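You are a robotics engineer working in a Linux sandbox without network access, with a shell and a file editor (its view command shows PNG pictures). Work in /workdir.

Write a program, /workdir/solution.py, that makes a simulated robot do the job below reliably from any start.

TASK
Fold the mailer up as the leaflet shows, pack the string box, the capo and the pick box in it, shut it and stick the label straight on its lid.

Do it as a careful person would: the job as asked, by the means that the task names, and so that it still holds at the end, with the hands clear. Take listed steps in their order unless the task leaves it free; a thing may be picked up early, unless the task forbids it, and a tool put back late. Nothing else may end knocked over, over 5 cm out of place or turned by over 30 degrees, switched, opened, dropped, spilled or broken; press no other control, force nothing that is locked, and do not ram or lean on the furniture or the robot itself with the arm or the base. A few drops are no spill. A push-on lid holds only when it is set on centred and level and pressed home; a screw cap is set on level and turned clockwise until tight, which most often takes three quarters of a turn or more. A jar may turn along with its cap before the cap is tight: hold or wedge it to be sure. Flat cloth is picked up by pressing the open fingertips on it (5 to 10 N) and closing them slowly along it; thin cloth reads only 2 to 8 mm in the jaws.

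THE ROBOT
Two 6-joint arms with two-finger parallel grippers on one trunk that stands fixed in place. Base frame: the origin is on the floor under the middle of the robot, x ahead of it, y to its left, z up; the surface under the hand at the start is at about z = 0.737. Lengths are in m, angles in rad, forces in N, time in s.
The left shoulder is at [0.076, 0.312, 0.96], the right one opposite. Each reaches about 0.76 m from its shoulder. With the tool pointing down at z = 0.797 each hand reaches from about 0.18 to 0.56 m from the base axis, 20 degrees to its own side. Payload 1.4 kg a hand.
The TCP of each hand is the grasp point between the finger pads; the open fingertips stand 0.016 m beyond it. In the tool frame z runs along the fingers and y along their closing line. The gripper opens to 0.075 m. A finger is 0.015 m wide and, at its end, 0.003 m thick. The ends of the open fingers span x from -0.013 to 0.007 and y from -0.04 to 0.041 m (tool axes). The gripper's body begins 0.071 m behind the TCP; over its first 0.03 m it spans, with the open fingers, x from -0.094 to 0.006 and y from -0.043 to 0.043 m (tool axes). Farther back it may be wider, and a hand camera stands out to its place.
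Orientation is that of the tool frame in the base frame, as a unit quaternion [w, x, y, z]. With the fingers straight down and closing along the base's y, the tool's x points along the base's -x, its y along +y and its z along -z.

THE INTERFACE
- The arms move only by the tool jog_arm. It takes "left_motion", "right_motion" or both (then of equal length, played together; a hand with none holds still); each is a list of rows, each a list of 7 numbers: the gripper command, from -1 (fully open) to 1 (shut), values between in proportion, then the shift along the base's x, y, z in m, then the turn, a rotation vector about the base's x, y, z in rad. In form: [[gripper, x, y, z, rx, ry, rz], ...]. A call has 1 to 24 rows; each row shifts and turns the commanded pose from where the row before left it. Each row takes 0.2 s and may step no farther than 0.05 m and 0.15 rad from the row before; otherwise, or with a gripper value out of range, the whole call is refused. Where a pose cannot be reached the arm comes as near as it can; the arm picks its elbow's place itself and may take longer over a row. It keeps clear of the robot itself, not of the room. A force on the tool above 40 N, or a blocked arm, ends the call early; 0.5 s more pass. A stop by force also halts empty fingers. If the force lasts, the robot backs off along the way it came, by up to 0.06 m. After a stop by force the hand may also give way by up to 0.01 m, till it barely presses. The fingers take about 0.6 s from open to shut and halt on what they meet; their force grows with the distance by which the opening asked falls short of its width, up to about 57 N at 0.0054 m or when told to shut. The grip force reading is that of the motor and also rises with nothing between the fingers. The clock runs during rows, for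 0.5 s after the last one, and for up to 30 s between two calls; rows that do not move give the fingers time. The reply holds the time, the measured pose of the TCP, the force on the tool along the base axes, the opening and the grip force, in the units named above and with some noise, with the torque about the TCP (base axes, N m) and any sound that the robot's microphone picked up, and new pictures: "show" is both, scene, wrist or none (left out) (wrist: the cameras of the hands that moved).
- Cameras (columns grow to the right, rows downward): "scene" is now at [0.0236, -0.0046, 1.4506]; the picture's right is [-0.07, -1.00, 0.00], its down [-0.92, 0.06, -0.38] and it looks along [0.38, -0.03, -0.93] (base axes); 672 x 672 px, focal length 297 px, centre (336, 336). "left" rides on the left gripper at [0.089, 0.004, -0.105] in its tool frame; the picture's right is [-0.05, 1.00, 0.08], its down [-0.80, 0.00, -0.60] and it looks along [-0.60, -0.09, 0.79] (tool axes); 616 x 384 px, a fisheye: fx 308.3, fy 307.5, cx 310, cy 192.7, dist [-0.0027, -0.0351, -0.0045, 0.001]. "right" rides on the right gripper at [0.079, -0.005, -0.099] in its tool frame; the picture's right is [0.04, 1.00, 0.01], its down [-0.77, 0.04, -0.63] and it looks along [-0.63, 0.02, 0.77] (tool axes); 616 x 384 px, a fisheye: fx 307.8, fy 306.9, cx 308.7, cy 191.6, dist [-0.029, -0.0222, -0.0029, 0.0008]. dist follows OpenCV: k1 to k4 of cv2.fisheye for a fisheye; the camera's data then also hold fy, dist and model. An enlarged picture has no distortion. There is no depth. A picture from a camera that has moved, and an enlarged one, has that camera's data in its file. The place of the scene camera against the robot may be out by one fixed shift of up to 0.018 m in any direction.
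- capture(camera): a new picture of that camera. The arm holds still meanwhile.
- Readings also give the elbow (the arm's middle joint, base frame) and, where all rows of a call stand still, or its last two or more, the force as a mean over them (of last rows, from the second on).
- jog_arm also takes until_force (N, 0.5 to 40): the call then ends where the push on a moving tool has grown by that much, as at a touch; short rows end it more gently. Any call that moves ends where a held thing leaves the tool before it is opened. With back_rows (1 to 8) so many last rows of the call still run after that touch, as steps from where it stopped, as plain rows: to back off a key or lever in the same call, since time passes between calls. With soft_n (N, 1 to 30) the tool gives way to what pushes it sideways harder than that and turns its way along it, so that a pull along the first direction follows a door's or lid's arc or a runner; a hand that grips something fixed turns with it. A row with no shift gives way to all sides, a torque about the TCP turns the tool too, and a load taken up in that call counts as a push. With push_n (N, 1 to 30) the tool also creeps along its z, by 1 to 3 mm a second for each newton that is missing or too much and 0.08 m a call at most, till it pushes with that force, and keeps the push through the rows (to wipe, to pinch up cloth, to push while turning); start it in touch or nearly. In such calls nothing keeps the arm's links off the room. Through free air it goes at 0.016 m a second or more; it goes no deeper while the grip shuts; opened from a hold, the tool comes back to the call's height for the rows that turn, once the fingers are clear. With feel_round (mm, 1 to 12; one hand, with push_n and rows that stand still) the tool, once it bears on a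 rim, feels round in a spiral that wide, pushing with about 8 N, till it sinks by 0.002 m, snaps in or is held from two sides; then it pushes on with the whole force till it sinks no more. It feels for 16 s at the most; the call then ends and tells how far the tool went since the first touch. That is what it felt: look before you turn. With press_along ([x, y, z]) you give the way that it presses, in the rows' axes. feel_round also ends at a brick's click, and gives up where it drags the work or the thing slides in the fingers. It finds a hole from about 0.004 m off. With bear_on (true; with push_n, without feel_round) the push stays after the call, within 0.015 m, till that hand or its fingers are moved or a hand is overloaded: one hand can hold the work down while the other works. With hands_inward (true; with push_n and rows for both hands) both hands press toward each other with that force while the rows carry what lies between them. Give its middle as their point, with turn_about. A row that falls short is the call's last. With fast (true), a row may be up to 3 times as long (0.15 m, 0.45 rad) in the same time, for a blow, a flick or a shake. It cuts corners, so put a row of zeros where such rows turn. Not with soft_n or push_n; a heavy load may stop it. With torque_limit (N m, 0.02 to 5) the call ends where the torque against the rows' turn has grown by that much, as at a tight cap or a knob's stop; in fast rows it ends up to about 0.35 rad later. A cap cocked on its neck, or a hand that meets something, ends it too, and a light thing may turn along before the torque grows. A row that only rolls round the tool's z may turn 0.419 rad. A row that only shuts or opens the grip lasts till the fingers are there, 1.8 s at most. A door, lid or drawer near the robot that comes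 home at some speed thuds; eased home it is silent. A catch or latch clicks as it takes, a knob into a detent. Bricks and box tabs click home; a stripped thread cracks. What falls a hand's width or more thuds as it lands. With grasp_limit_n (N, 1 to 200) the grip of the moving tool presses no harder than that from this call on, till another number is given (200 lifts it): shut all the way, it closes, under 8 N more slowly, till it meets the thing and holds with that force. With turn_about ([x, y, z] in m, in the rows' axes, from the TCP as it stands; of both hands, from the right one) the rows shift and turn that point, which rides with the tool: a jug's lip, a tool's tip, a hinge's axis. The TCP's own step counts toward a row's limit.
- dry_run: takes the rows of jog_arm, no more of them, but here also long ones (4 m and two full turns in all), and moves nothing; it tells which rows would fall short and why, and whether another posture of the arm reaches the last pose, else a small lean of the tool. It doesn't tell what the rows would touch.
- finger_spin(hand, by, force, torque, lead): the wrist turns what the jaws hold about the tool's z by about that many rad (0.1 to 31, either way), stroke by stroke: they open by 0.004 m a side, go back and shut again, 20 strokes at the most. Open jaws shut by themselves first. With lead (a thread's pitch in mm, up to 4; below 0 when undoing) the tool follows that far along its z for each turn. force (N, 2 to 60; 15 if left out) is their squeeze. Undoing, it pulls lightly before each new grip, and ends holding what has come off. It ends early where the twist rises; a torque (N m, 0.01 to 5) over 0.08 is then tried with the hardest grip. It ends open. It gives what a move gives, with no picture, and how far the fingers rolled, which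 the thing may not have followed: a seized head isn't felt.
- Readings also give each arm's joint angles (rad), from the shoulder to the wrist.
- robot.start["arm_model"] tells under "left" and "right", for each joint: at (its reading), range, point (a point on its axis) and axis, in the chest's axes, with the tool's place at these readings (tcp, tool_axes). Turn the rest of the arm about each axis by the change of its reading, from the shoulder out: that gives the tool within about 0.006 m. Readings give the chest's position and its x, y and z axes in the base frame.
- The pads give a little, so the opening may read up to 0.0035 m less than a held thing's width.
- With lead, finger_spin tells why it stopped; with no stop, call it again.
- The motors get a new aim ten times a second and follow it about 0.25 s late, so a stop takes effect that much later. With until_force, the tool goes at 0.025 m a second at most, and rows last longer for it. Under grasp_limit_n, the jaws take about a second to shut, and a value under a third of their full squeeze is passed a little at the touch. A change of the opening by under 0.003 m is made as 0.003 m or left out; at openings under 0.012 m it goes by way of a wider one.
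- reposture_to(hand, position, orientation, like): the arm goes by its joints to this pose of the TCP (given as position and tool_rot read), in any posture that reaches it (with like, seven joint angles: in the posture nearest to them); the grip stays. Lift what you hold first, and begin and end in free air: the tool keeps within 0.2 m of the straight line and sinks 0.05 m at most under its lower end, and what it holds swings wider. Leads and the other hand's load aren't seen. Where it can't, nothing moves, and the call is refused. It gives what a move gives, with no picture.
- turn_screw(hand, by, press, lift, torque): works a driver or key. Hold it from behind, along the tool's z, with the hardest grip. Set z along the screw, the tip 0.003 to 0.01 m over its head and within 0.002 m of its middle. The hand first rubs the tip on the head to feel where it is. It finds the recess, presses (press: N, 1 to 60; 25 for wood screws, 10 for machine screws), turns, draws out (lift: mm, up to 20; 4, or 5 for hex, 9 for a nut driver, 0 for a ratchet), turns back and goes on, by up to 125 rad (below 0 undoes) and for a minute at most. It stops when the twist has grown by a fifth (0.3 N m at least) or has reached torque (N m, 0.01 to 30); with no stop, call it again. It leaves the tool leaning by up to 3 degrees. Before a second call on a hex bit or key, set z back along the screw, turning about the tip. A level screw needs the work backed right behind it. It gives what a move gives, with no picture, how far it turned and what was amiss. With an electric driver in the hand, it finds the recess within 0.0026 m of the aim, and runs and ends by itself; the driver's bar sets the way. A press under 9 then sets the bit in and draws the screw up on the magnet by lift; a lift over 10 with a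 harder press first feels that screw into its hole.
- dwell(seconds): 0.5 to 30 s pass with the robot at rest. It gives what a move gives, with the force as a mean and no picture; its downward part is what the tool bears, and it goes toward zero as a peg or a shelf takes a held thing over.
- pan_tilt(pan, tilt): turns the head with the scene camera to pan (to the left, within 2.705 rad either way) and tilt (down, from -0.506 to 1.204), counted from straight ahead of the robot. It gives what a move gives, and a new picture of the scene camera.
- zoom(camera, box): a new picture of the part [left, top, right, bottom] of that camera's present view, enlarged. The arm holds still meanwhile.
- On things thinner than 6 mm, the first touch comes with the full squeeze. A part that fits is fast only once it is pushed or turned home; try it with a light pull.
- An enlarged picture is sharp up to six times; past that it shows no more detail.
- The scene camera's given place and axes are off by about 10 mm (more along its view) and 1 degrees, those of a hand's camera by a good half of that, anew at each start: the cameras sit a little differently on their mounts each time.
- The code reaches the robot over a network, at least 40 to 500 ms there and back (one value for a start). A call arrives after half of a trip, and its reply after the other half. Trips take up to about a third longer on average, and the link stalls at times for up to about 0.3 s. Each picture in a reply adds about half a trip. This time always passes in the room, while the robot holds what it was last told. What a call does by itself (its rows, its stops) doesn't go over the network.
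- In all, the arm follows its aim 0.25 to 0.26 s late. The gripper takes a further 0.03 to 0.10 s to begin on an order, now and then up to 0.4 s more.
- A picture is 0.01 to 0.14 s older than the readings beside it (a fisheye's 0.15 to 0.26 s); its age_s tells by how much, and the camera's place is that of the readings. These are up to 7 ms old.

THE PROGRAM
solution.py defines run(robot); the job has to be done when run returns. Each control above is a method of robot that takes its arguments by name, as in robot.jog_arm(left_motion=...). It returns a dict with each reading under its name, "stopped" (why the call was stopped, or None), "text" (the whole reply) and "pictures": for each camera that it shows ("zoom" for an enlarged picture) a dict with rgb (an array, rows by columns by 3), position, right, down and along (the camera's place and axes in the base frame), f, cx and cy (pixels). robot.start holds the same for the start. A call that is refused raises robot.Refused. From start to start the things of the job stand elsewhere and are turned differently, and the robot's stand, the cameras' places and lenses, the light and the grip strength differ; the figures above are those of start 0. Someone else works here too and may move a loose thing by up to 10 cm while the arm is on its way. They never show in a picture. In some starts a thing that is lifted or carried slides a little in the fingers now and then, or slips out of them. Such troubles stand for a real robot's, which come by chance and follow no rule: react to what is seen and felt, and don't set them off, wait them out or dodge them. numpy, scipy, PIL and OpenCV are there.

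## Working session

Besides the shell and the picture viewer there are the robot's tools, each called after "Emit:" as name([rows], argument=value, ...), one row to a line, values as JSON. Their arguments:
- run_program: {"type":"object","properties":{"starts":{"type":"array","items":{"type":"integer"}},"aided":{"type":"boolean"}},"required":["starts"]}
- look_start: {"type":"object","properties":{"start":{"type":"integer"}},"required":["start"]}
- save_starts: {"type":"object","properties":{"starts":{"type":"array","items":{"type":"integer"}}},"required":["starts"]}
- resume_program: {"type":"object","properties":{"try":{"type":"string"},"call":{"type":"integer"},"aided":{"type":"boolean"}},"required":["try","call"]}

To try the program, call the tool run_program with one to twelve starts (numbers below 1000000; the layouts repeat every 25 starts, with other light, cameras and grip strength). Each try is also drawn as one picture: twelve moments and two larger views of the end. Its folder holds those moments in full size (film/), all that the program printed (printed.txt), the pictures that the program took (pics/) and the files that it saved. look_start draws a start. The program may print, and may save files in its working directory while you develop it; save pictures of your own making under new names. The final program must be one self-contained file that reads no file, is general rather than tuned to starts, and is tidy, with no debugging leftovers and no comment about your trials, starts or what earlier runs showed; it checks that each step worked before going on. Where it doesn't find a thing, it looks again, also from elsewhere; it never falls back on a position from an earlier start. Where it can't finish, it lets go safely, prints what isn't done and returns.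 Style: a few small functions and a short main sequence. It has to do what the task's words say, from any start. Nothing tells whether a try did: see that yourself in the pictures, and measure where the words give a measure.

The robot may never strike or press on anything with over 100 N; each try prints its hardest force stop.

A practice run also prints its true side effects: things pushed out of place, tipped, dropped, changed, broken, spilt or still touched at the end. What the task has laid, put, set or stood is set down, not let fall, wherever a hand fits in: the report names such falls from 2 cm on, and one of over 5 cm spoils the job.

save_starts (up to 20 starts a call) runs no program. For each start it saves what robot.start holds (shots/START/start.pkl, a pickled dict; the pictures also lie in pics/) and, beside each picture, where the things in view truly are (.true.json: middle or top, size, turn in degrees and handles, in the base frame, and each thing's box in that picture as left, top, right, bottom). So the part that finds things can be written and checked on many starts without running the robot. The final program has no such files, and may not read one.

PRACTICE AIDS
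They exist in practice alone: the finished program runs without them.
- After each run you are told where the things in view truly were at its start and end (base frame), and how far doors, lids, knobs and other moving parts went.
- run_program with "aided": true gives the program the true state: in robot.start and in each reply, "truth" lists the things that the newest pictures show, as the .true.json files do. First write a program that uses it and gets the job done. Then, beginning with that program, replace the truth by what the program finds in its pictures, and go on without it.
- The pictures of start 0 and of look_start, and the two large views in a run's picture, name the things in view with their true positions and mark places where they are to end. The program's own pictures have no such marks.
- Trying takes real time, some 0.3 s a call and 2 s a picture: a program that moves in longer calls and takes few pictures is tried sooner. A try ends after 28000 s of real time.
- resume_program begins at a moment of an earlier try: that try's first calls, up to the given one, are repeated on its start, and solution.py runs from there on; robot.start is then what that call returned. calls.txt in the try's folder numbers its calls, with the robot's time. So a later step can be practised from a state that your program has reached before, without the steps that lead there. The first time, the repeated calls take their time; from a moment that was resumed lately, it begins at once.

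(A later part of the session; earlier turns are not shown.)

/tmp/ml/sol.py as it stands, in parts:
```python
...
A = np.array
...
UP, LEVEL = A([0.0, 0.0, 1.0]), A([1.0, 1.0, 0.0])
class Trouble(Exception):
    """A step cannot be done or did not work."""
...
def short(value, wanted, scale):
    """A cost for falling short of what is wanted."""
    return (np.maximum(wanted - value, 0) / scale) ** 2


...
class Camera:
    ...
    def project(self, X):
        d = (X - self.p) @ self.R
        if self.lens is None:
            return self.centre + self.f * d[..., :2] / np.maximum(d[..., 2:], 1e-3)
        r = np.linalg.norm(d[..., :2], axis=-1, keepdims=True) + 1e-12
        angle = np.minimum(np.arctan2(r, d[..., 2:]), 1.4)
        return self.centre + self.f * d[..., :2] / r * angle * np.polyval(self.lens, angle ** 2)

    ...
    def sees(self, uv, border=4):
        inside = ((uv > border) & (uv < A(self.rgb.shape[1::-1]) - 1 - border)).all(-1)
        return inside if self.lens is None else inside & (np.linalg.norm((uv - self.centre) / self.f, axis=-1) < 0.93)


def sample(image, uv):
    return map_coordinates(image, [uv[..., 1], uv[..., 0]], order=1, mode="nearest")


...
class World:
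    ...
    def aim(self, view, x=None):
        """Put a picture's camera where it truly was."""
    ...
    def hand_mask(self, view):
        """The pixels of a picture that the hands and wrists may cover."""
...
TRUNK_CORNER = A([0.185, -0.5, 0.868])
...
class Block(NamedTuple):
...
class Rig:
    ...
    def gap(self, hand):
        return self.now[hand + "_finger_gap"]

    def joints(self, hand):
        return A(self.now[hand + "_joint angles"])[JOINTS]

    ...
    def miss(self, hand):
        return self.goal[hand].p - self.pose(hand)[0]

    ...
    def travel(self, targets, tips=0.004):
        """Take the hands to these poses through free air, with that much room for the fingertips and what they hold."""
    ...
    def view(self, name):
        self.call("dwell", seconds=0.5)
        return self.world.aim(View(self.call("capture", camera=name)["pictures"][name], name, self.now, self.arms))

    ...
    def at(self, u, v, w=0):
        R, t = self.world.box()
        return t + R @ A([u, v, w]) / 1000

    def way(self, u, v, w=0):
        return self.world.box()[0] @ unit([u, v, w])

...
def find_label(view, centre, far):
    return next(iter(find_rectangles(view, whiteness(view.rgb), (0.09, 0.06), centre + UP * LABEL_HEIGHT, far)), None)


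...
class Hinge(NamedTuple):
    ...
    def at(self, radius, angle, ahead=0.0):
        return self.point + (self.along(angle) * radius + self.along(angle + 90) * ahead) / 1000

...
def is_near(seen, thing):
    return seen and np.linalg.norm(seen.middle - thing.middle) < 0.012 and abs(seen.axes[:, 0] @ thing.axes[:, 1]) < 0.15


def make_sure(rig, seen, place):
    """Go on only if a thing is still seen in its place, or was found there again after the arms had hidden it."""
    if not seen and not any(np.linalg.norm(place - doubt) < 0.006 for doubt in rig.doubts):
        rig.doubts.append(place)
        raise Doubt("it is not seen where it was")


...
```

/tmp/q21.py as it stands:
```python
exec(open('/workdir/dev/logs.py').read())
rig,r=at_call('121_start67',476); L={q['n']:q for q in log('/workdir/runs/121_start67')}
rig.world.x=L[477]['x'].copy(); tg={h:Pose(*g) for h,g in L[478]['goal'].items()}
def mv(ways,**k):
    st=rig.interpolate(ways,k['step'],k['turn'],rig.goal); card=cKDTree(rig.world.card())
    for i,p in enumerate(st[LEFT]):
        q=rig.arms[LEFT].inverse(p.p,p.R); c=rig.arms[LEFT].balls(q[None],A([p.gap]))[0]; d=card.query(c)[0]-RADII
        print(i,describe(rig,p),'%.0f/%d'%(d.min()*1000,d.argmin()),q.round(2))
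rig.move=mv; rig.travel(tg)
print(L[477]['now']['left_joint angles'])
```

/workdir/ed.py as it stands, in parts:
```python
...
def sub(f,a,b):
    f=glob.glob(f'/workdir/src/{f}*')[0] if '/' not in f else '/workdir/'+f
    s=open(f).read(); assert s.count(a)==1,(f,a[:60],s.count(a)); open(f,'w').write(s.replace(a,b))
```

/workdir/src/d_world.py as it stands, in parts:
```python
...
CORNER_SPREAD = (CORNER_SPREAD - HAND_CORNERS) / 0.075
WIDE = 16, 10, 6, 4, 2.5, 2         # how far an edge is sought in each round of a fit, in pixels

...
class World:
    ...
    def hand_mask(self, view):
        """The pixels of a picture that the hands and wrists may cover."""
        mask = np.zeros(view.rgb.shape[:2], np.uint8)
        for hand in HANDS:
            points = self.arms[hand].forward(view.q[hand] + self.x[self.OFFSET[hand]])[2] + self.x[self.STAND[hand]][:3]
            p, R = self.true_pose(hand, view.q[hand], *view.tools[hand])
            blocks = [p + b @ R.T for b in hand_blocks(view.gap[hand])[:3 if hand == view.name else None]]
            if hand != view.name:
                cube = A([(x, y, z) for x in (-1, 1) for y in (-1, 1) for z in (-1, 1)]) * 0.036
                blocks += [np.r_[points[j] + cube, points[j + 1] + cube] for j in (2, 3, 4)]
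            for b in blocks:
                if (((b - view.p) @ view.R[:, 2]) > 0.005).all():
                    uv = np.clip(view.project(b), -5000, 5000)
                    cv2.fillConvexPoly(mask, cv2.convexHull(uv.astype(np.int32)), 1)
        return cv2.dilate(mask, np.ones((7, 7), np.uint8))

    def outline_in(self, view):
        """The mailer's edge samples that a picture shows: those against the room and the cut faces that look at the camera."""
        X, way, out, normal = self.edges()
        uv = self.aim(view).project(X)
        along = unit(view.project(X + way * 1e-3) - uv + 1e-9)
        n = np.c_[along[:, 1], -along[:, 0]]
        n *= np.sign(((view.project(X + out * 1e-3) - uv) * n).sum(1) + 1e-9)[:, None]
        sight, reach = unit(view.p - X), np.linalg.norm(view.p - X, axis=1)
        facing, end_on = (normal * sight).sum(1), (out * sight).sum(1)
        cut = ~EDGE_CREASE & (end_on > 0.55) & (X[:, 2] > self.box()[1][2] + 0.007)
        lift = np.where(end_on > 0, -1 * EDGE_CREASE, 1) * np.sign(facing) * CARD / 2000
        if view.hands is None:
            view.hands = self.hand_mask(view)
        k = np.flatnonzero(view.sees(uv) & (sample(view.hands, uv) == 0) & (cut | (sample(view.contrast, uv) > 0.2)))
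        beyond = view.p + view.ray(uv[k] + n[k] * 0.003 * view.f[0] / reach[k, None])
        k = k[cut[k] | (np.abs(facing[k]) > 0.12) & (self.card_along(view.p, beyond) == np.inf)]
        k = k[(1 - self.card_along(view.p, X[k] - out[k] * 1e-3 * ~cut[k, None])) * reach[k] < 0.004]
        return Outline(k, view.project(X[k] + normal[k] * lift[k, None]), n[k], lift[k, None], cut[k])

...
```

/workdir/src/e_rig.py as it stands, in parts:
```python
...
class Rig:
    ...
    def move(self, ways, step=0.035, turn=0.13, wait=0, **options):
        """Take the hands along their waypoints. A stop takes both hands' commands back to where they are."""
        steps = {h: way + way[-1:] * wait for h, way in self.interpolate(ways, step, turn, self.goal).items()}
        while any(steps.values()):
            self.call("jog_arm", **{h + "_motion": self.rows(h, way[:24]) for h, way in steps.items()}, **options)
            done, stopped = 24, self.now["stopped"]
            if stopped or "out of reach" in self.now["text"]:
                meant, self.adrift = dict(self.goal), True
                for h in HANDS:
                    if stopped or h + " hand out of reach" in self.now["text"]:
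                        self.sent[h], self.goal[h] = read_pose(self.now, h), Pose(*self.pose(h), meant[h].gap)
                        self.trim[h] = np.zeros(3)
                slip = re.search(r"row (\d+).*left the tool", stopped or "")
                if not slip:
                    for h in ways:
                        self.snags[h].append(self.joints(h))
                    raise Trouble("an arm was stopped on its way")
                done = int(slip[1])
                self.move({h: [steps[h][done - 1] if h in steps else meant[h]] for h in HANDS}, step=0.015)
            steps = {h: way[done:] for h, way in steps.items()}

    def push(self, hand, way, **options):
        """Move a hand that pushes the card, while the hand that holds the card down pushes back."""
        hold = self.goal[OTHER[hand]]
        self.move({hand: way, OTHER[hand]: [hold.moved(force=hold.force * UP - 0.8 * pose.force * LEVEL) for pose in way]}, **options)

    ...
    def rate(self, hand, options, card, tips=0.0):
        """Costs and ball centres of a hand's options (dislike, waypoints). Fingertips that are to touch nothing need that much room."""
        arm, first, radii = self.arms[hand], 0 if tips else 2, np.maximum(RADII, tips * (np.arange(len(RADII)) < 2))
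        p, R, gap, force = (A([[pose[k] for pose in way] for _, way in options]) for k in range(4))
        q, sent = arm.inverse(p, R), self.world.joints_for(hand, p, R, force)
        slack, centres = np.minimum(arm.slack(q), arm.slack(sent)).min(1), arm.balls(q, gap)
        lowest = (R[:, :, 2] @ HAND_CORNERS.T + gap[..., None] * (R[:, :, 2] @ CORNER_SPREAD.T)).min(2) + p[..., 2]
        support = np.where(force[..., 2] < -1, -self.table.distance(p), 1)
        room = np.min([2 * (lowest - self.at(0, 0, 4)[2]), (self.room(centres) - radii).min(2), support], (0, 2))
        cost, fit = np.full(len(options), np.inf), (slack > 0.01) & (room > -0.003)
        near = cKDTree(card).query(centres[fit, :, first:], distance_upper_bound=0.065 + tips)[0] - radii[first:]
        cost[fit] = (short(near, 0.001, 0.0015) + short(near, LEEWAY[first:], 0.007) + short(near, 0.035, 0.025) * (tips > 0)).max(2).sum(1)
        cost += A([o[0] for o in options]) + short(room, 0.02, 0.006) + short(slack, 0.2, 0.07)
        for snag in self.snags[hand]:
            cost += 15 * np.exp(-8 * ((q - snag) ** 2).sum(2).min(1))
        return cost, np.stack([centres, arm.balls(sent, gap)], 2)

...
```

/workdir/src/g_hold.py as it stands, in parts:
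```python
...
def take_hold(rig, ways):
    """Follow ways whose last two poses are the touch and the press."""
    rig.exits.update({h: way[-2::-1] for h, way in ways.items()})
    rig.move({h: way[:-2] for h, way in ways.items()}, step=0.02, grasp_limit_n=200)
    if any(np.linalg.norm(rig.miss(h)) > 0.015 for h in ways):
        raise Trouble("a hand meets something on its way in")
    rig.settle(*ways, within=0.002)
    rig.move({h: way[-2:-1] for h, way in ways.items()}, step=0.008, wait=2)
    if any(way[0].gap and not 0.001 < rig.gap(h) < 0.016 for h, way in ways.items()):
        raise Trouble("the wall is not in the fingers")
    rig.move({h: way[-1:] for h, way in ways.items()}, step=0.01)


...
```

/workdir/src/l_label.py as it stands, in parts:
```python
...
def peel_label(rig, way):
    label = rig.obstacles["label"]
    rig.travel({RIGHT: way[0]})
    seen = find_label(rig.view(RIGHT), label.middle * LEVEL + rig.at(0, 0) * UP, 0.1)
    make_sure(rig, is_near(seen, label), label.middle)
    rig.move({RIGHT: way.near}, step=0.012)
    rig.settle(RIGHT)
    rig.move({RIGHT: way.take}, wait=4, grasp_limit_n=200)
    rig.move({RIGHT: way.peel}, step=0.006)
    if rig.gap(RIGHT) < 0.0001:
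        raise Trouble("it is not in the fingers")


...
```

```bash
cd /workdir; cat dev/dbg.py
```

```text
# ---- development helpers
import pickle,base64,zlib,time,builtins,traceback,io
np.set_printoptions(suppress=True,precision=1,linewidth=170)
RIG=[None]
def MOCK(rig=None): return type((rig or RIG[0]).robot).__name__=='Mock'
def print(*a,**k):
    r=RIG[0]; a=(getattr(r,'n',0),)+a
    if r is None or MOCK(r): builtins.print(*a,**k)
    else:
        with open('trace.txt','a') as f: builtins.print(*a,file=f,**k)
def wrap(owner,name):
    def deco(f):
        old=getattr(owner,name) if owner else globals()[name]
        def new(*a,**k): return f(old,*a,**k)
        if owner: setattr(owner,name,new)
        else: globals()[name]=new
    return deco
TRUTH={}
@wrap(Rig,'call')
def _(old,self,control,**k):
    RIG[0]=self; self.now.pop('truth',None); r=old(self,control,**k); self.n=getattr(self,'n',0)+1
    if 1:
        t=r.get('truth') or []; TRUTH.update({x['name']:dict(x,n=self.n) for x in (t['things'] if isinstance(t,dict) else t)})
    if control in('jog_arm','dwell'):
        extra=[l for l in r['text'].split('\n') if l and not l.startswith(('t:','left_','right_','chest','head','truth','left joints','right joints','pictures','stops so far'))]
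        if r['stopped'] or extra: print('  !',(r['stopped'] or '')[:90],[e[:100] for e in extra if 'stopped' not in e[:12].lower()])
    return r
class PK(pickle.Pickler):
    def persistent_id(s,o):
        if isinstance(o,(Pose,Block)): return (type(o).__name__,tuple(o))
        if isinstance(o,(Arm,World)): return (type(o).__name__,{k:v for k,v in vars(o).items() if k!='prior'})
        if isinstance(o,View): return ('View',{k:v for k,v in dict(vars(o),rgb=o.rgb.shape,hands=None,marks=None,room=cv2.imencode('.jpg',np.uint8(np.clip(o.room*127+128,0,255)),[cv2.IMWRITE_JPEG_QUALITY,88])[1]).items() if k not in('cues','clues','contrast','backdrop','blank')})
class UP_(pickle.Unpickler):
    def persistent_load(s,i):
        c=globals()[i[0]]
        if isinstance(i[1],tuple): return c(*i[1])
        o=c.__new__(c); vars(o).update(i[1])
        if c is View: o.rgb=np.zeros(o.rgb,np.uint8); o.room=(cv2.imdecode(o.room,1).astype(np.float32)-127.5)/127 if hasattr(o,'room') else np.float32(o.rgb); o.card=getattr(o,'card',BROWN*.3)
        if c is World: vars(o).setdefault('packed',False)
        return o
def mark(rig,name=None):
    if MOCK(rig) and name is None: return
    d={k:v for k,v in vars(rig).items() if k!='robot'}; d['now']={k:v for k,v in rig.now.items() if k not in('pictures','truth')}; d['TRUTH']=TRUTH
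    with open(f'mark_{name or rig.n}.pkl','wb') as f: PK(f).dump(d)
def restore(robot):
    d=min((UP_(io.BytesIO(zlib.decompress(base64.b64decode(s)))).load() for s in STATE),key=lambda d:abs(d['now']['t']-robot.start['t'])+100*sum(np.abs(A(d['now'][h+'_joint angles'])-robot.start[h+'_joint angles']).sum() for h in HANDS)); TRUTH.update(d.pop('TRUTH'))
    for a in d['arms'].values(): a.straight=.2403; a.range[1:3,0]=-.6,.44
    if type(robot).__name__=="Mock": robot.resume(d)
    rig=RIG[0]=Rig.__new__(Rig); rig.robot=robot; rig.snags={h:[] for h in HANDS}; vars(rig).update(d); rig.now.update(robot.start); rig.world.arms=rig.arms; rig.world.locked={k:rig.world.angle(k)+(k in('front','back') and isinstance(rig.world.locked,list)) for k in rig.world.locked}
    if MOCK(rig) and 'rundir' not in globals(): mock_vision(rig)
    return rig
SHORT={'front wall':'front','back wall':'back','lid':'lid','tuck flap':'tuck'}
for s_,k_ in(('right','R'),('left','L')):
    for a_,b_ in(('front ear','fear'),('back ear','bear'),('outer wall','outer'),('wall top','top'),('inner wall','inner'),('lid wing','wing')): SHORT[s_+' '+a_]=b_+k_
def angles(): return {SHORT[n[7:]]:t['now'] for n,t in TRUTH.items() if n.startswith('mailer') and 'now' in t and t.get('n',0)>=RIG[0].n-1}
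LAST={}
def box_error(rig):
    m=TRUTH.get('mailer')
    if not m: return ''
    e=rig.world.place()-[*m['centre'][:2],rad(m['yaw'])]; e=A([e[0]*1000,e[1]*1000,(np.degrees(e[2])+180)%360-180])
    return 'err %s'%e.round().astype(int)+(' TILT %s'%m['tilt'] if m['tilt']>1 else '')
def tell(rig,tag='',est=True):
    a=angles(); ch={k:v for k,v in sorted(a.items()) if abs(v-LAST.get(k,0))>1.5 or est and abs(v-rig.world.angle(k))>6}; LAST.update(ch); p=rig.world.place()
    print(' ',tag,'(%.3f %.3f %.0f)'%(p[0],p[1],np.degrees(p[2])),box_error(rig),' '.join(f'{k}={v:.0f}'+(f'~{rig.world.angle(k):.0f}' if est and abs(v-rig.world.angle(k))>2 else '') for k,v in ch.items()))
def overlay(rig,view,name):
    im=view.rgb.copy(); uv,good=view.marks
    for q,g in zip(uv,good): cv2.circle(im,(int(round(q[0])),int(round(q[1]))),1,(0,255,0) if g else (255,0,0),-1)
    cv2.imwrite(f'ov_{rig.n:03d}_{name}.jpg',im[...,::-1])
def peek(rig,u=0,v=20,w=30,half=.2,tag='peek'):
    if not MOCK(rig): rig.close_view(rig.at(u,v,w),half); tell(rig,tag,False)
def show(rig,h,tag=''):
    R=rig.world.box()[0]
    print(tag,h[0],'at',rig.local(rig.pose(h)[0]).round().astype(int),'e',((rig.goal[h].p-rig.pose(h)[0])@R*1000).round().astype(int),'F',(A(rig.now[h+'_wrist_force'])@R).round().astype(int),'trim',(rig.trim[h]@R*1000).round().astype(int),'gap %.1f'%(rig.gap(h)*1000))
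def describe(rig,P):
    R=rig.world.box()[0].T@P.R; b=-R[:,2]
    return f"{rig.local(P.p).round().astype(int)} t{np.degrees(np.arccos(min(b[2],1))):.0f}@{np.degrees(np.arctan2(b[1],b[0])):.0f} c@{np.degrees(np.arctan2(R[1,0],R[0,0])):.0f}"
def why(rig,h,options,card=None,n=2):
    card=rig.world.card() if card is None else card
    cost,balls=rig.rate(h,options,card,False); arm=rig.arms[h]
    sl=[arm.slack(arm.inverse(A([p.p for p in o[1]]),A([p.R for p in o[1]]))).min() for o in options]
    for i in np.lexsort((-A(sl),cost))[:n]:
        way=options[i][1]; q=arm.inverse(A([p.p for p in way]),A([p.R for p in way])); S=np.minimum(q-arm.range[:,0],arm.range[:,1]-q); c=balls[i,:,0]
        def at(M): k=np.unravel_index(M.argmin(),M.shape); return '%.0f@%d/%d'%(M.min()*1000,*k)
        s='table '+at((c[...,2]-RADII-rig.at(0,0)[2])+(np.arange(len(RADII))<2))
        for name,b in rig.obstacles.items():
            D=b.distance(c)-RADII
            if D.min()<.02: s+=f' {name} '+at(D)
        print('   why',h[0],i,'cost %.1f d%.1f'%(cost[i],options[i][0]),'slack',at(S),s,'card',at(cKDTree(card).query(c)[0]-RADII+(np.arange(len(RADII))<2)),'|',describe(rig,way[len(way)//2]))
COST=[0]
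@wrap(Rig,'weigh')
def _(old,self,plans,tips=0.0,least=np.inf):
    r=old(self,plans,tips,least)
    if least==np.inf: COST[:]=r[0],plans
    return r
def explain(rig,plans,ways):
    for h,(o,c) in plans.items(): why(rig,h,[x for x in o if x[1] is ways[h]] if ways else o,c)
@wrap(Rig,'best')
def _(old,self,plans,tips=0.0):
    try: w=old(self,plans,tips)
    except Trouble: print('  no plan','travel' if tips else ''); explain(self,plans,None); raise
    if not tips or COST[0]>25: print('  best %.0f'%COST[0],'travel' if tips else ' | '.join(h[0]+describe(self,w[h][0]) for h in w))
    if COST[0]>25: explain(self,plans,w)
    return w
@wrap(None,'make_room')
def _(old,rig,plans,wish):
    t=time.process_time(); last=[]
    def plan():
        p=plans(); last.append((rig.world.place().copy(),p)); return p
    try: w=old(rig,plan,wish)
    except Trouble: print('  no room'); explain(rig,plans(),None); raise
    plans=[p for pl,p in last if np.allclose(pl,rig.world.place())][-1]; now={h:([(0,w[h])],plans[h][1]) for h in plans}
    c=rig.weigh(now)[0]
    print('  plan %.0f %.0fs'%(c,time.process_time()-t),' | '.join(h[0]+describe(rig,w[h][0]) for h in plans))
    if c>15: explain(rig,now,None)
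    return w
@wrap(None,'move_mailer')
def _(old,rig,goal):
    print('  MOVE to (%.3f %.3f %.0f)'%(*goal[:2],np.degrees(goal[2])),'crowd',crowding(rig,np.linspace(rig.world.place(),goal,5))); old(rig,goal)
@wrap(World,'see')
def _(old,self,view,*a,**k):
    rig=RIG[0]
    if rig is not None and MOCK(rig) and not hasattr(rig,'offline'): return True
    p=self.place(); x0=self.x.copy(),self.P.copy(); r=old(self,view,*a,**k); d=self.place()-p
    if rig is not None and not MOCK(rig) and not LOOKING and rig.stage!='finding the things': record(rig,view.name,x0,None)
    if rig is None or MOCK(rig): return r
    overlay(rig,view,view.name[0])
    if not r or view.share<.7 or np.linalg.norm(d[:2])>.0025 or abs(d[2])>.02: print('   see',view.name,'%.2f'%view.share,'n',len(view.marks[0]),(d*[1000,1000,57.3]).round(1),box_error(rig))
    return r
@wrap(None,'look')
def _(old,rig,*a):
    if MOCK(rig) and not hasattr(rig,'offline'): return
    x0=rig.world.x.copy(),rig.world.P.copy(); LOOKING.append(rig.n+1)
    try: old(rig,*a)
    finally:
        n=LOOKING.pop(); tell(rig,'look')
        if not MOCK(rig): record(rig,'zoom',x0,[{k:list(v) for k,v in c.items()} for c in a],n)
LOOKING=[]; CHEAT=False
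def record(rig,name,x0,searches,n=None):
    with open('data.pkl','ab') as f: pickle.dump(dict(n=n or rig.n,name=name,x=x0[0],P=x0[1],searches=searches,stage=rig.stage,now={k:v for k,v in rig.now.items() if k not in('pictures','truth','text')},angles=angles(),box=TRUTH.get('mailer'),after=rig.world.x.copy(),locked=dict(rig.world.locked)),f)
FMAX={h:0 for h in HANDS}
@wrap(Rig,'move')
def _(old,self,ways,*a,**k):
    old(self,ways,*a,**k)
    for h in HANDS: FMAX[h]=max(FMAX[h],np.linalg.norm(self.now[h+'_wrist_force']))
    if k.get('wait',0)>=10 and not MOCK(self) and TRUTH: tell(self,' peak',False)
@wrap(None,'let_go')
def _(old,rig):
    if not MOCK(rig) and TRUTH: tell(rig,' done F%.0f/%.0f'%tuple(FMAX.values()),False)
    FMAX.update({h:0 for h in HANDS}); old(rig)
@wrap(None,'persist')
def _(old,rig,what,step,*a):
    def st(n):
        mark(rig); print('-',what,n,'t=%.0f'%rig.now['t']); step(n)
    return old(rig,what,st,*a)
@wrap(None,'locate')
def _(old,rig,name,near):
    if MOCK(rig) and not hasattr(rig,'offline'): rig.park(); return rig.obstacles[name]
    b=old(rig,name,near); t=TRUTH.get(name)
    if t:
        e=(b.middle-t['centre'])*1000; dy=(np.degrees(np.arctan2(b.axes[1,0],b.axes[0,0]))-t['yaw']-90*(name=='label')+90)%180-90
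        if np.linalg.norm(e)>4 or abs(dy)>2.5 or t['tilt']>2: print('  locate',name,'err',e,'%.1f'%dy,'tilt',t['tilt'])
    return b
_pose,_gap,_heard=Rig.pose,Rig.gap,Rig.heard
Rig.pose=lambda s,h: (s.goal[h].p.copy(),s.goal[h].R) if MOCK(s) else _pose(s,h)
Rig.gap=lambda s,h: max(s.goal[h].gap,.009 if any(f.name=='take_hold' for f in traceback.extract_stack()) else .04 if s.stage.startswith('pack') else .0022) if MOCK(s) else _gap(s,h)
Rig.heard=lambda s,n: 1 if MOCK(s) else _heard(s,n)
def true_block(t,turn=0): return Block(A(t['centre']),rot(UP*rad((t['yaw']+turn+90)%180-90)),A(t['size'])[[1,0,2] if turn else [0,1,2]]/2)
def mock_vision(rig):
    global find_item,find_label
    seen=[]; find_label=lambda view,*a: (seen.append(1) if view.name!="scene" else None) or (rig.obstacles["label"] if seen else None)
    find_item=lambda name,*a: rig.obstacles[name]; World.search=lambda *a: 0
def mock_bearings(rig):
    T={t['name']:t for t in rig.robot.start['truth']}; m=T['mailer']; w=rig.world; rig.turn_head(0,1.15)
    w.x[w.BOX]=[*m['centre'][:2],m['centre'][2]-.0014,0,0,rad(m['yaw'])]; w.reset(slice(None),w.x,0); middle=rig.at(0,0)
    for n in ITEMS: rig.obstacles[n]=true_block(T[n])
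    note_label(rig,true_block(T['label'],90))
    rig.obstacles['tray']=true_block(T['spares tray']) if 'spares tray' in T else Block(rig.obstacles['capo'].middle*LEVEL+middle*UP,frame(UP,x=rig.obstacles['pick box'].middle-rig.obstacles['string box'].middle),A([.143,.085,.005]))
    view=rig.head; yaws=np.arcsin(rig.obstacles['label'].axes[1,0])+rad(np.arange(-6,7,1.5))
    rig.table=find_border(view,-brownness(view.rgb),.8,middle-[.17,0,0],(.11,.01),yaws)
    rig.obstacles["leaflet"]=find_border(view,whiteness(view.rgb),.36,rig.table.middle,(.04,.08),yaws)
    mock_vision(rig)
    rig.park()
def drive(robot,last=None,first=None):
    rig=RIG[0]=restore(robot) if STATE else Rig(robot); todo=list(steps()); names=[n for n,_ in todo]
    todo=todo[names.index(first or getattr(rig,'stage',names[0])):]; t0=time.time(); ok='ok'
    try:
        for name,step in todo:
            rig.stage=name; rig.n=getattr(rig,'n',0); mark(rig)
            (mock_bearings if MOCK(rig) and step is get_bearings else step)(rig)
            if step is get_bearings: tell(rig,'bearings'); print('  table',(rig.table.middle-rig.table.axes[:,0]*.5)*1000,'leaflet',(rig.obstacles['leaflet'].middle-rig.obstacles['leaflet'].axes[:,0]*.5)*1000)
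            if MOCK(rig): mark(rig,name.replace(' ','_'))
            if last and last in name: break
    except Exception as e:
        ok='FAILED '+name+': '+repr(e); print('ERROR',ok,[(f.name,f.lineno) for f in traceback.extract_tb(e.__traceback__) if f.name not in('new','_','st')][1:])
    if not MOCK(rig): mark(rig)
    print('END',ok,'t=%.0f real %.0f cpu %.0f'%(rig.now['t'],time.time()-t0,time.process_time()),'MB',__import__('resource').getrusage(0).ru_maxrss//1024)
    return rig
@wrap(None,'prise')
def _(old,rig,hand,way):
    old(rig,hand,way)
    if not MOCK(rig): tell(rig,' prised',False)
@wrap(None,'pinch')
def _(old,rig,hand,*a):
    try: old(rig,hand,*a)
    except Trouble:
        show(rig,hand); rig.view(hand); tell(rig,' nopinch',False); raise
@wrap(None,'press_label')
def _(old,rig):
    def rep():
        if MOCK(rig): return
        v=rig.close_view(rig.at(0,0),.16); b=find_label(v,rig.at(0,0,LID_TOP)-UP*LABEL_HEIGHT,.13); t=TRUTH.get('label'); m=TRUTH.get('mailer')
        print('  label seen',b and (rig.local(b.middle),np.degrees(np.arcsin(b.axes[:,0]@rig.way(1,0))).round(1)),'true',t and ((A(t['centre'])-m['centre'])@rot(UP*rad(m['yaw']))*1000,round(t['yaw']-m['yaw'],1)))
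    rep(); old(rig); rep()
def lidstate(rig,tag=''):
    a=angles(); print('   ',tag,' '.join(f'{k}={a[k]:.0f}' for k in('front','back','lid','tuck','wingL','wingR') if k in a),box_error(rig))
def watching(*names):
    def _w(self,hand,drift):
        a=angles(); show(self,hand,' '.join(f'{k}={a[k]:.0f}' for k in names if k in a))
    Rig.watch=_w
@wrap(None,'better_place')
def _(old,rig,plan,wish,least):
    c=COST[0]; g=old(rig,plan,wish,least)
    if g is not None: print('  here %.0f'%c,'-> goal (%.2f %.2f %.0f)'%(*g[:2],np.degrees(g[2])),'dislike %.0f'%place_dislikes(rig,wish)[np.abs(PLACES-g).sum(1).argmin()])
    return g
@wrap(Rig,'call')
def _(old,self,control,**k):
    r=old(self,control,**k)
    if not MOCK(self):
        fs=[f.name+':%d'%f.lineno for f in traceback.extract_stack() if f.name not in('new','_','st','call','move','push','<lambda>')]
        with open('log.pkl','ab') as f: pickle.dump(dict(n=self.n,control=control,by=fs[-2:],now={k:v for k,v in r.items() if k!='pictures'},goal={h:tuple(g) for h,g in self.goal.items()},trim=dict(self.trim),pose={h:self.world.true_pose(h,self.joints(h),*read_pose(r,h)) for h in HANDS},x=self.world.x.copy()),f)
    return r
@wrap(None,'shows_in_slot')
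def _(old,rig,name,view):
    if MOCK(rig): return np.abs(rig.local(rig.obstacles[name].middle)[:2]).max()<70
    r=old(rig,name,view); t=TRUTH.get(name); m=TRUTH.get('mailer')
    if t and m:
        l=(A(t['centre'])-m['centre'])@rot(UP*rad(m['yaw']))*1000
        if r or np.abs(l[:2]).max()<100: print('  slot',r,l.round(),'yaw %.0f'%((t['yaw']-m['yaw'])%180),'tilt',t['tilt'])
    return r
@wrap(None,'pick_up')
def _(old,rig,name,hand,way):
    t=rig.obstacles[name]; print('  pick',name,hand[0],'off %.0f gap %.0f'%(np.linalg.norm((way.take[0].p-t.middle)[:2])*1000,way.take[0].gap*1000),describe(rig,way.take[0])); return old(rig,name,hand,way)
@wrap(None,'is_flush')
def _(old,rig):
    if MOCK(rig): return rig.world.angle('lid')>55
    r=old(rig); print('  flush',r,'lid',angles().get('lid')); return r
```

```bash
cd /workdir; cat src/a_geo.py; sed -n 1,60p src/c_arm.py; grep -n "TRUNK_CORNER\|hand_mask" src/*.py dev/*.py | head -20; cat ed.py
```

```text
import re
from contextlib import suppress
from functools import cached_property, partial
from itertools import product
from typing import NamedTuple

import cv2
import numpy as np
from scipy.ndimage import grey_erosion, map_coordinates
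from scipy.spatial import cKDTree
from scipy.spatial.transform import Rotation

A = np.array
rad = np.radians
HANDS = LEFT, RIGHT = "left", "right"
SIDE = {LEFT: -1, RIGHT: 1}
OTHER = {LEFT: RIGHT, RIGHT: LEFT}
UP, LEVEL = A([0.0, 0.0, 1.0]), A([1.0, 1.0, 0.0])


class Trouble(Exception):
    """A step cannot be done or did not work."""


class Doubt(Trouble):
    """A thing may have been moved; nothing has been tried yet."""


# ---------------------------------------------------------------- geometry

def unit(v):
    v = A(v, float)
    return v / np.linalg.norm(v, axis=-1, keepdims=True)


def short(value, wanted, scale):
    """A cost for falling short of what is wanted."""
    return (np.maximum(wanted - value, 0) / scale) ** 2


def rot(v):
    """Matrix of a rotation vector, or matrices of many."""
    v = A(v, float)
    return cv2.Rodrigues(v)[0] if v.ndim == 1 else Rotation.from_rotvec(v.reshape(-1, 3)).as_matrix().reshape(*v.shape, 3)


def rotvec(R):
    return cv2.Rodrigues(R)[0].ravel()


def motion(a, b):
    """The rigid motion (R, t) from one place (x, y, yaw) on the table to another."""
    R = rot(UP * (b - a))
    return R, (b - R @ a) * LEVEL


def frame(z, x=None, y=None):
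    """Tool axes with the fingers along z and x (or else y) as near as may be to the way given."""
    z = unit(z)
    x = np.cross(y, z) if x is None else A(x, float)
    x = unit(x - z * (x @ z))
    return np.stack([x, np.cross(z, x), z], 1)


DOWN = frame([0, 0, -1], x=[-1, 0, 0])


def leaning(toward, tilt, roll):
    """Tool axes for a hand whose body leans by tilt toward a level direction, its camera rolled away from the robot."""
    return rot(np.cross(UP, unit(toward)) * rad(tilt)) @ rot(UP * rad(roll)) @ DOWN


LEANS = [(tilt, leaning([np.cos(toward), np.sin(toward), 0], tilt, roll)) for tilt in (0, 15, 30, 43, 55)
         for toward in rad(np.arange(0, 360 if tilt else 1, 30)) for roll in range(-120, 121, 30)]
# ---------------------------------------------------------------- arms and cameras

JOINTS = [0, 1, 3, 4, 5, 6]
TIP = A([-0.002, 0.0, 0.016])          # between the fingertips, from the TCP in tool axes
STIFFNESS = A([70, 70, 70, 11, 11, 11])    # of the joints, N m per rad
SAG = rad([0, 0.05, 0.08, 0.55, 0.5, 0])   # how far the joints give, per N m
# Balls that cover a hand: x, y, z from the fingertips and radius (mm). The first two are the fingertips.
FINGER_BALLS = [(x, s * y, z, r) for x, y, z, r in (
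    (0, 1, -4, 4), (1, 3, -17, 5), (-13, 3, -18, 5), (-1, 6, -34, 8), (-17, 6, -34, 7), (-31, 6, -36, 7),
    (-5, 10, -57, 12), (-28, 10, -57, 12), (-51, 10, -59, 12)) for s in (1, -1)]
HAND_BALLS = A(FINGER_BALLS + [(x, y, -94, 22) for x in (-11, -42, -73) for y in (-27, 27)] + [
    (-42, 0, -135, 34), (-42, 0, -180, 34), (91, 0, -130, 26), (40, 0, -138, 10)]) / 1000
BALL_SPREAD = np.sign(HAND_BALLS[:, 1]) * np.r_[np.full(len(FINGER_BALLS), 0.5), np.full(10, 0.22)]
RADII = np.r_[HAND_BALLS[:, 3], np.full(9, 0.038), 0.045, 0.045]
LEEWAY = np.minimum(RADII + 0.003, 0.022)      # the room that each ball should have


class Arm:
    """Kinematics of one arm, for one pose or many. Its poses are those of the point between the fingertips."""

    UPRIGHT = A([0, 0, 0, 0, np.pi / 2, 0])

    def __init__(self, start, hand):
        m, chest = start["arm_model"][hand], A(start["chest position"])
        self.at, self.range = A(m["at"])[JOINTS], A(m["range"])[JOINTS]
        self.points, self.axes = A(m["point"])[JOINTS] + chest, unit(A(m["axis"])[JOINTS])
        self.R = Rotation.from_matrix(A(m["tool_axes"]).T).as_matrix()
        self.p = A(m["tcp"]) + chest + self.R @ TIP
        self.p, self.R, self.points, self.axes = self.forward(self.UPRIGHT)
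        self.at = self.UPRIGHT
        self.points[4, 0] -= 0.026      # to the middle of that joint's motor
        self.straight = -np.diff(np.arctan2(*np.diff(self.points[1:4, ::2].T)))[0]      # the elbow of the stretched arm
        self.range[1:3, 0] = -0.6, self.straight + 0.2

    def forward(self, q):
        """Tip, tool axes, and a point and the axis of every joint."""
        turns = rot(self.axes * (q - self.at)[..., None])
        R, t, points, axes = np.eye(3) + 0 * turns[..., 0, :, :], np.zeros(3), [], []
        for j, (c, a) in enumerate(zip(self.points, self.axes)):
            points.append(R @ c + t)
            axes.append(R @ a)
            R = R @ turns[..., j, :, :]
            t = points[-1] - R @ c
        return R @ self.p + t, R @ self.R, np.stack(points, -2), np.stack(axes, -2)

    def inverse(self, p, R):
        """Joint angles for a pose, whether or not the joints can turn that far."""
        base, shoulder, elbow, pitch = self.points[:4]
        centre = A([*self.points[5, :2], self.points[4, 2]])
        x, y, z = np.moveaxis(p - R @ (self.p - centre) - base, -1, 0)
        swing = np.arctan2(y, x)
        M = rot(-swing[..., None] * UP) @ R
        dip = np.arctan2(M[..., 0, 2], M[..., 2, 2]) % (2 * np.pi)
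        upper, fore, wrist, foot = (complex(d[2], d[0]) for d in (elbow - shoulder, pitch - elbow, centre - pitch, shoulder - base))
        span = z + 1j * np.hypot(x, y) - foot - wrist * np.exp(1j * dip)
        cosine = (np.abs(span) ** 2 - abs(upper) ** 2 - abs(fore) ** 2) / (2 * abs(upper * fore))
        bend = self.straight + np.arccos(np.clip(cosine, -1, 1)) - 3 * np.clip(cosine - 1, 0, 0.3)
        lift = np.angle(span / (upper + fore * np.exp(1j * bend)))
        turns = [swing, lift, bend, dip - lift - bend, -np.arcsin(np.clip(M[..., 1, 2], -1, 1)), np.arctan2(M[..., 1, 0], M[..., 1, 1])]
        return self.UPRIGHT + np.stack(turns, -1) * np.sign(self.axes.sum(1))
src/d_world.py:160:    def hand_mask(self, view):
src/d_world.py:188:            view.hands = self.hand_mask(view)
src/d_world.py:250:            view.hands = self.hand_mask(self.aim(view))
src/e_rig.py:4:TRUNK_CORNER = A([0.185, -0.5, 0.868])
src/e_rig.py:65:        self.obstacles = {"robot": Block(TRUNK_CORNER * UP, np.eye(3), np.abs([*TRUNK_CORNER[:2], 0.035]))}
src/f_find.py:103:    free = max(0.24, (label.middle - TRUNK_CORNER) @ label.axes[:, 1])
import glob
def sub(f,a,b):
    f=glob.glob(f'/workdir/src/{f}*')[0] if '/' not in f else '/workdir/'+f
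    s=open(f).read(); assert s.count(a)==1,(f,a[:60],s.count(a)); open(f,'w').write(s.replace(a,b))
```

```bash
cd /workdir; cat > /tmp/e1.py <<'EOF'
from ed import sub
sub('l_','''    label = rig.obstacles["label"]
    rig.travel({RIGHT: way[0]})
    seen = find_label(rig.view(RIGHT), label.middle * LEVEL + rig.at(0, 0) * UP, 0.1)
    make_sure(rig, is_near(seen, label), label.middle)
''','''    label = rig.obstacles["label"]

    def is_on_feeder():
        return is_near(find_label(rig.view(RIGHT), label.middle * LEVEL + rig.at(0, 0) * UP, 0.1), label)
    rig.travel({RIGHT: way[0]})
    make_sure(rig, is_on_feeder(), label.middle)
''')
sub('l_','''    if rig.gap(RIGHT) < 0.0001:
        raise Trouble("it is not in the fingers")''','''    if rig.gap(RIGHT) < 0.0001 and is_on_feeder():
        raise Trouble("it stays on the feeder")''')
sub('e_','short(near, 0.035, 0.025) * (tips > 0)','short(near, 0.04, 0.009) * (tips > 0)')
sub('e_','''TRUNK_CORNER = A([0.185, -0.5, 0.868])
''','')
sub('e_','''{"robot": Block(TRUNK_CORNER * UP, np.eye(3), np.abs([*TRUNK_CORNER[:2], 0.035]))}''','''{"robot": Block((TRUNK_TOP[0] - 0.035) * UP, np.eye(3), np.abs([*TRUNK_TOP[0, :2], 0.035]))}''')
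sub('f_','TRUNK_CORNER','TRUNK_TOP[0]')
sub('d_','''WIDE = 16,''','''TRUNK_TOP = A([(x, y, 0.903) for x in (0.185, 0) for y in (-0.5, 0.5)])     # the corners of the beam that bears the arms
WIDE = 16,''')
sub('d_','''    def hand_mask(self, view):
        """The pixels of a picture that the hands and wrists may cover."""
        mask = np.zeros(view.rgb.shape[:2], np.uint8)
''','''    def robot_mask(self, view):
        """The pixels of a picture that the trunk, the hands and the wrists may cover."""
        mask, blocks = np.zeros(view.rgb.shape[:2], np.uint8), [TRUNK_TOP] * (view.name == "scene")
''')
sub('d_','''            blocks = [p + b @ R.T for b in hand_blocks''','''            blocks += [p + b @ R.T for b in hand_blocks''')
sub('d_','''            for b in blocks:
                if (((b - view.p) @ view.R[:, 2]) > 0.005).all():
                    uv = np.clip(view.project(b), -5000, 5000)
                    cv2.fillConvexPoly(mask, cv2.convexHull(uv.astype(np.int32)), 1)
''','''        for b in blocks:
            if (((b - view.p) @ view.R[:, 2]) > 0.005).all():
                cv2.fillConvexPoly(mask, cv2.convexHull(np.int32(np.clip(view.project(b), -5000, 5000))), 1)
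''')
sub('d_','''        if view.hands is None:
            view.hands = self.hand_mask(view)
        k = np.flatnonzero(view.sees(uv) & (sample(view.hands, uv) == 0)''','''        if view.hands is None:
            view.hands = self.robot_mask(view)
        k = np.flatnonzero(view.sees(uv) & (sample(view.hands, uv) == 0)''')
sub('d_','self.hand_mask(self.aim(view))','self.robot_mask(self.aim(view))')
sub('e_','''        room = np.min([2 * (lowest - self.at(0, 0, 4)[2]), (self.room(centres) - radii).min(2), support], (0, 2))
''','''        swept = np.concatenate([centres, (centres[:, 1:] + centres[:, :-1]) / 2], 1)
        room = np.c_[2 * (lowest - self.at(0, 0, 4)[2]), (self.room(swept) - radii).min(2), support].min(1)
''')
sub('e_','''                if not slip:
                    for h in ways:
                        self.snags[h].append(self.joints(h))
                    raise Trouble("an arm was stopped on its way")
''','''                if not slip:
                    raise self.snag(ways)
''')
sub('e_','''    def push(self, hand, way, **options):''','''    def snag(self, hands):
        for hand in hands:
            self.snags[hand].append(self.joints(hand))
        return Trouble("an arm was held up on its way")

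    def push(self, hand, way, **options):''')
sub('g_','''    if any(np.linalg.norm(rig.miss(h)) > 0.015 for h in ways):
        raise Trouble("a hand meets something on its way in")
''','''    held_up = [h for h in ways if np.linalg.norm(rig.miss(h)) > 0.015]
    if held_up:
        raise rig.snag(held_up)
''')
EOF
PYTHONPATH=. python3 /tmp/e1.py; cat dev/off.py | head -40; python3 /tmp/q21.py; python3 dev/ev.py 121_start67,485 2>&1 | tail -5
```

```text
"""offline: load src + dbg, restore a mark, load a picture as a View"""
import sys,glob,json,pickle,zlib,base64,os
sys.path.insert(0,'/workdir'); sys.path.insert(0,'/workdir/dev')
from PIL import Image
from m import rundir
from mock import Mock
exec(compile(''.join(open(f).read()+'\n' for f in sorted(glob.glob('/workdir/src/*.py')))+open('/workdir/dev/dbg.py').read(),'all','exec'))
def load(run,name):
    global STATE
    d=rundir(run) if run!='mock' else '/tmp/mock'
    STATE=[base64.b64encode(zlib.compress(open(f'{d}/mark_{name}.pkl','rb').read()))]; r=restore(Mock(int(d.split('start')[-1])%25 if run!='mock' else 13)); r.offline=1; return r
def picture(rig,run,pic):
    f=glob.glob(f'{rundir(run)}/pics/{pic}*.png')[0]; d=json.load(open(f[:-3]+'json')); d['rgb']=A(Image.open(f).convert('RGB'))
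    n=f[:-4].split('_')[-1]; return View(d,'scene' if n=='zoom' else n,rig.now,rig.arms)
def mockrig(n):
    rig=RIG[0]=Rig(Mock(n)); rig.stage=''; mock_bearings(rig); return rig
def records(run):
    out=[]
    with open(rundir(run)+'/data.pkl','rb') as f:
        while True:
            try: out.append(dict(pickle.load(f),run=run))
            except EOFError: return out
def stage(rig,r):
    rig.now.update(r['now']); rig.world.x,rig.world.P=r['x'].copy(),r['P'].copy(); rig.n=r['n']; v=rig.world.aim(picture(rig,r['run'],picname(r['run'],r['n'])))
    if v.name=='scene' and not os.environ.get('NOBD'):
        h=head_of(rig,r['run']); v.card=h.card; v.room=cv2.remap(h.room,((np.stack(np.meshgrid(*map(np.arange,v.rgb.shape[1::-1])),-1)-v.centre)/v.f*h.f+h.centre).astype(np.float32),None,cv2.INTER_LINEAR)
    return v
HEADS={}
def head_of(rig,run):
    if run in HEADS: return HEADS[run]
    d=rundir(run); m=sorted(int(f.split('_')[-1][:-4]) for f in glob.glob(d+'/mark_*'))[1]; keep=RIG[0],dict(TRUTH); r=load(run,m); RIG[0]=keep[0]; TRUTH.update(keep[1])
    calls=[l.split() for l in open(d+'/calls.txt')][:m]
    ref=picname(run,[int(c[0]) for c in calls if c[3]=='capture'][-1])
    if 'scene' in ref: h=picture(r,run,ref)
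    else:
        h=picture(r,run,picname(run,[int(c[0]) for c in calls if c[3]=='pan_tilt'][-1])); w=picture(r,run,picname(run,m))
        uv=(np.stack(np.meshgrid(*map(np.arange,h.rgb.shape[1::-1])),-1)-h.centre)/h.f*w.f+w.centre; ins=w.sees(uv,0)
        h.rgb=np.where(ins[...,None],cv2.remap(w.rgb,uv.astype(np.float32),None,cv2.INTER_LINEAR),h.rgb)
    r.view=lambda n:h; h.blank=cv2.resize(r.world.sketch(h)[..., 0], h.rgb.shape[1::-1]); note_colours(r)
    HEADS.clear(); HEADS[run]=r.head; return r.head
0 [-479  281  238] t6@-89 c@-89 333/28 [-0.9 -0.1  1.9  1.3  1.6 -0. ]
1 [-479  279  259] t11@-89 c@-89 333/28 [-0.9 -0.2  1.9  1.3  1.6 -0. ]
2 [-479  277  281] t17@-89 c@-89 333/28 [-0.9 -0.3  1.9  1.3  1.6 -0. ]
3 [-465  277  300] t22@-93 c@-93 333/28 [-0.8 -0.3  1.8  1.2  1.6 -0. ]
4 [-451  278  320] t28@-97 c@-97 333/28 [-0.8 -0.4  1.8  1.2  1.6 -0. ]
5 [-438  279  339] t33@-100 c@-101 334/28 [-0.7 -0.5  1.8  1.2  1.6 -0. ]
6 [-412  285  343] t33@-105 c@-107 334/28 [-0.6 -0.4  1.8  1.2  1.6 -0. ]
7 [-387  290  346] t34@-110 c@-113 334/28 [-0.5 -0.4  1.7  1.2  1.6 -0. ]
8 [-362  296  350] t34@-115 c@-119 333/28 [-0.5 -0.3  1.7  1.2  1.6 -0.1]
9 [-332  294  349] t34@-120 c@-125 314/1 [-0.3 -0.3  1.7  1.2  1.6 -0.1]
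10 [-302  293  348] t34@-126 c@-131 292/1 [-0.2 -0.2  1.6  1.1  1.6 -0.1]
11 [-272  291  348] t34@-131 c@-137 272/1 [-0.2 -0.2  1.6  1.1  1.6 -0.1]
12 [-240  278  345] t34@-136 c@-143 278/1 [-0.1 -0.1  1.6  1.1  1.6 -0.1]
13 [-209  266  343] t34@-141 c@-149 250/1 [ 0.  -0.1  1.5  1.1  1.6 -0.1]
14 [-178  253  340] t34@-146 c@-155 225/1 [ 0.1 -0.   1.5  1.1  1.6 -0.1]
15 [-149  229  335] t34@-152 c@-161 193/1 [ 0.2  0.   1.5  1.1  1.6 -0.1]
16 [-121  205  330] t34@-157 c@-167 164/1 [ 0.3  0.1  1.4  1.   1.6 -0.1]
17 [-92 180 326] t34@-162 c@-173 138/1 [ 0.4  0.1  1.4  1.   1.6 -0.2]
18 [-71 146 319] t34@-167 c@-179 110/1 [ 0.5  0.2  1.4  1.   1.6 -0.2]
19 [-50 111 312] t34@-172 c@175 91/1 [ 0.6  0.2  1.4  1.   1.6 -0.2]
20 [-28  76 305] t34@-178 c@169 84/0 [ 0.6  0.3  1.3  1.   1.6 -0.2]
21 [-23  55 267] t30@-180 c@166 56/0 [ 0.7  0.3  1.3  0.9  1.6 -0.2]
22 [-17  34 228] t26@178 c@164 53/2 [ 0.7  0.4  1.3  0.9  1.6 -0.2]
23 [-11  13 190] t21@175 c@161 59/19 [ 0.8  0.6  1.3  0.9  1.6 -0.2]
24 [ -6  -8 151] t17@172 c@159 56/19 [ 0.8  0.7  1.2  0.9  1.6 -0.2]
25 [-16  -6 119] t13@172 c@159 50/19 [ 0.8  0.7  1.3  0.9  1.6 -0.2]
26 [-27  -5  86] t9@172 c@159 44/26 [ 0.8  0.8  1.3  0.9  1.6 -0.2]
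27 [-37  -3  53] t4@172 c@159 31/26 [ 0.8  0.9  1.3  0.9  1.6 -0.2]
28 [-48  -2  21] t0@171 c@159 20/0 [ 0.8  1.   1.2  0.9  1.6 -0.2]
[0.822, 0.801, 0.0, 1.15, 0.967, 1.55, -0.26]
```

```bash
cd /workdir; cat dev/ev.py; cat var; ./tr 121_start67 470 500
```

```text
exec(open('/workdir/dev/off.py').read())
print=builtins.print
def drawn(rig,v,text=''):
    c=cv2.resize(rig.world.sketch(v),None,fx=2,fy=2); im=v.rgb.astype(float); a=c[...,1:].max(2)[...,None]/255*.55
    im=(im*(1-a)+a*np.where(c[...,1:2]>c[...,2:],[0,120,255],[0,255,0])).astype(np.uint8)
    uv,g=v.marks
    for q in uv[~g]: cv2.circle(im,(int(q[0]+.5),int(q[1]+.5)),1,(255,0,0),-1)
    im=np.ascontiguousarray(im[70:590] if v.name=='scene' else im); cv2.putText(im,text,(5,im.shape[0]-10),0,.8,(255,255,0),2); return im
if __name__=='__main__':
  ims=[]
  for arg in sys.argv[1:]:
    run,*ns=arg.split(','); rig=load('102_start3',0) if not glob.glob(rundir(run)+'/mark_*') else load(run,min(int(f.split('_')[-1][:-4]) for f in glob.glob(rundir(run)+'/mark_*'))); w=rig.world; est=None
    for r in records(run):
        if r['searches'] is None or ns and str(r['n']) not in ns: continue
        v=stage(rig,r); w.locked=r.get('locked') or {k:w.angle(k)+(k in FORE) for k in CREASES if r['stage'] and any(abs(w.angle(k)-a)<1e-3 for a in(88,90,84,96)) and not any(k in c for c in r['searches']) and (k in FORE or w.angle('outer'+k[-1] if k[-1] in'LR' else 'lid')>80) and not any('outer'+k[-1] in c for c in r['searches'])}
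        r['searches']=[{k:range(-30,121,3) if 'ear' in k and max(a)>100 else a for k,a in c.items()} for c in r['searches']]; t=time.time(); ok=w.find(v,*r['searches']); TRUTH['mailer']=r['box']
        names=[k for c in r['searches'] for k in c]
        print(run[4:],r['n'],'%.2f'%v.share,box_error(rig),'%.1fs'%(time.time()-t),' '.join(f"{'*'*(k in names)}{k}={a:.0f}~{w.angle(k):.0f}" for k,a in r['angles'].items() if abs(a-w.angle(k))>6 and k not in w.locked),*[f"{k}~{w.angle(k):.0f}" for k in names if ns])
        if ns: ims.append(drawn(rig,v,str(r['n'])))
  if ims: sheet(ims,3 if len(ims)>4 else 2,560 if len(ims)>4 else 672)
#!/bin/sh
export OMP_NUM_THREADS=1 OPENBLAS_NUM_THREADS=1
for v in "$@"; do python3 dev/var.py "$v" 0 & python3 dev/var.py "$v" 1; wait; python3 dev/varshow.py "$v"; done
472 done F14/13 err [ 8 4 -6] 
476 MOVE to (0.330 -0.020 -63) 
479 no room
479 right back ear in: it is not seen where it was
481 done F7/3 err [100 130 -34] back=90 lid=4
492 look (0.397 -0.038 -39) err [100 130 -34] 
492 ERROR FAILED right back ear in: Trouble('the mailer is not to be made out') [('fold_ear', 1761), ('persist', 1512), ('is_in', 1759), ('look', 1215)]
492 END FAILED right back ear in: Trouble('the mailer is not to be made out') t=1070 real 1820 cpu 305 MB 255
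```

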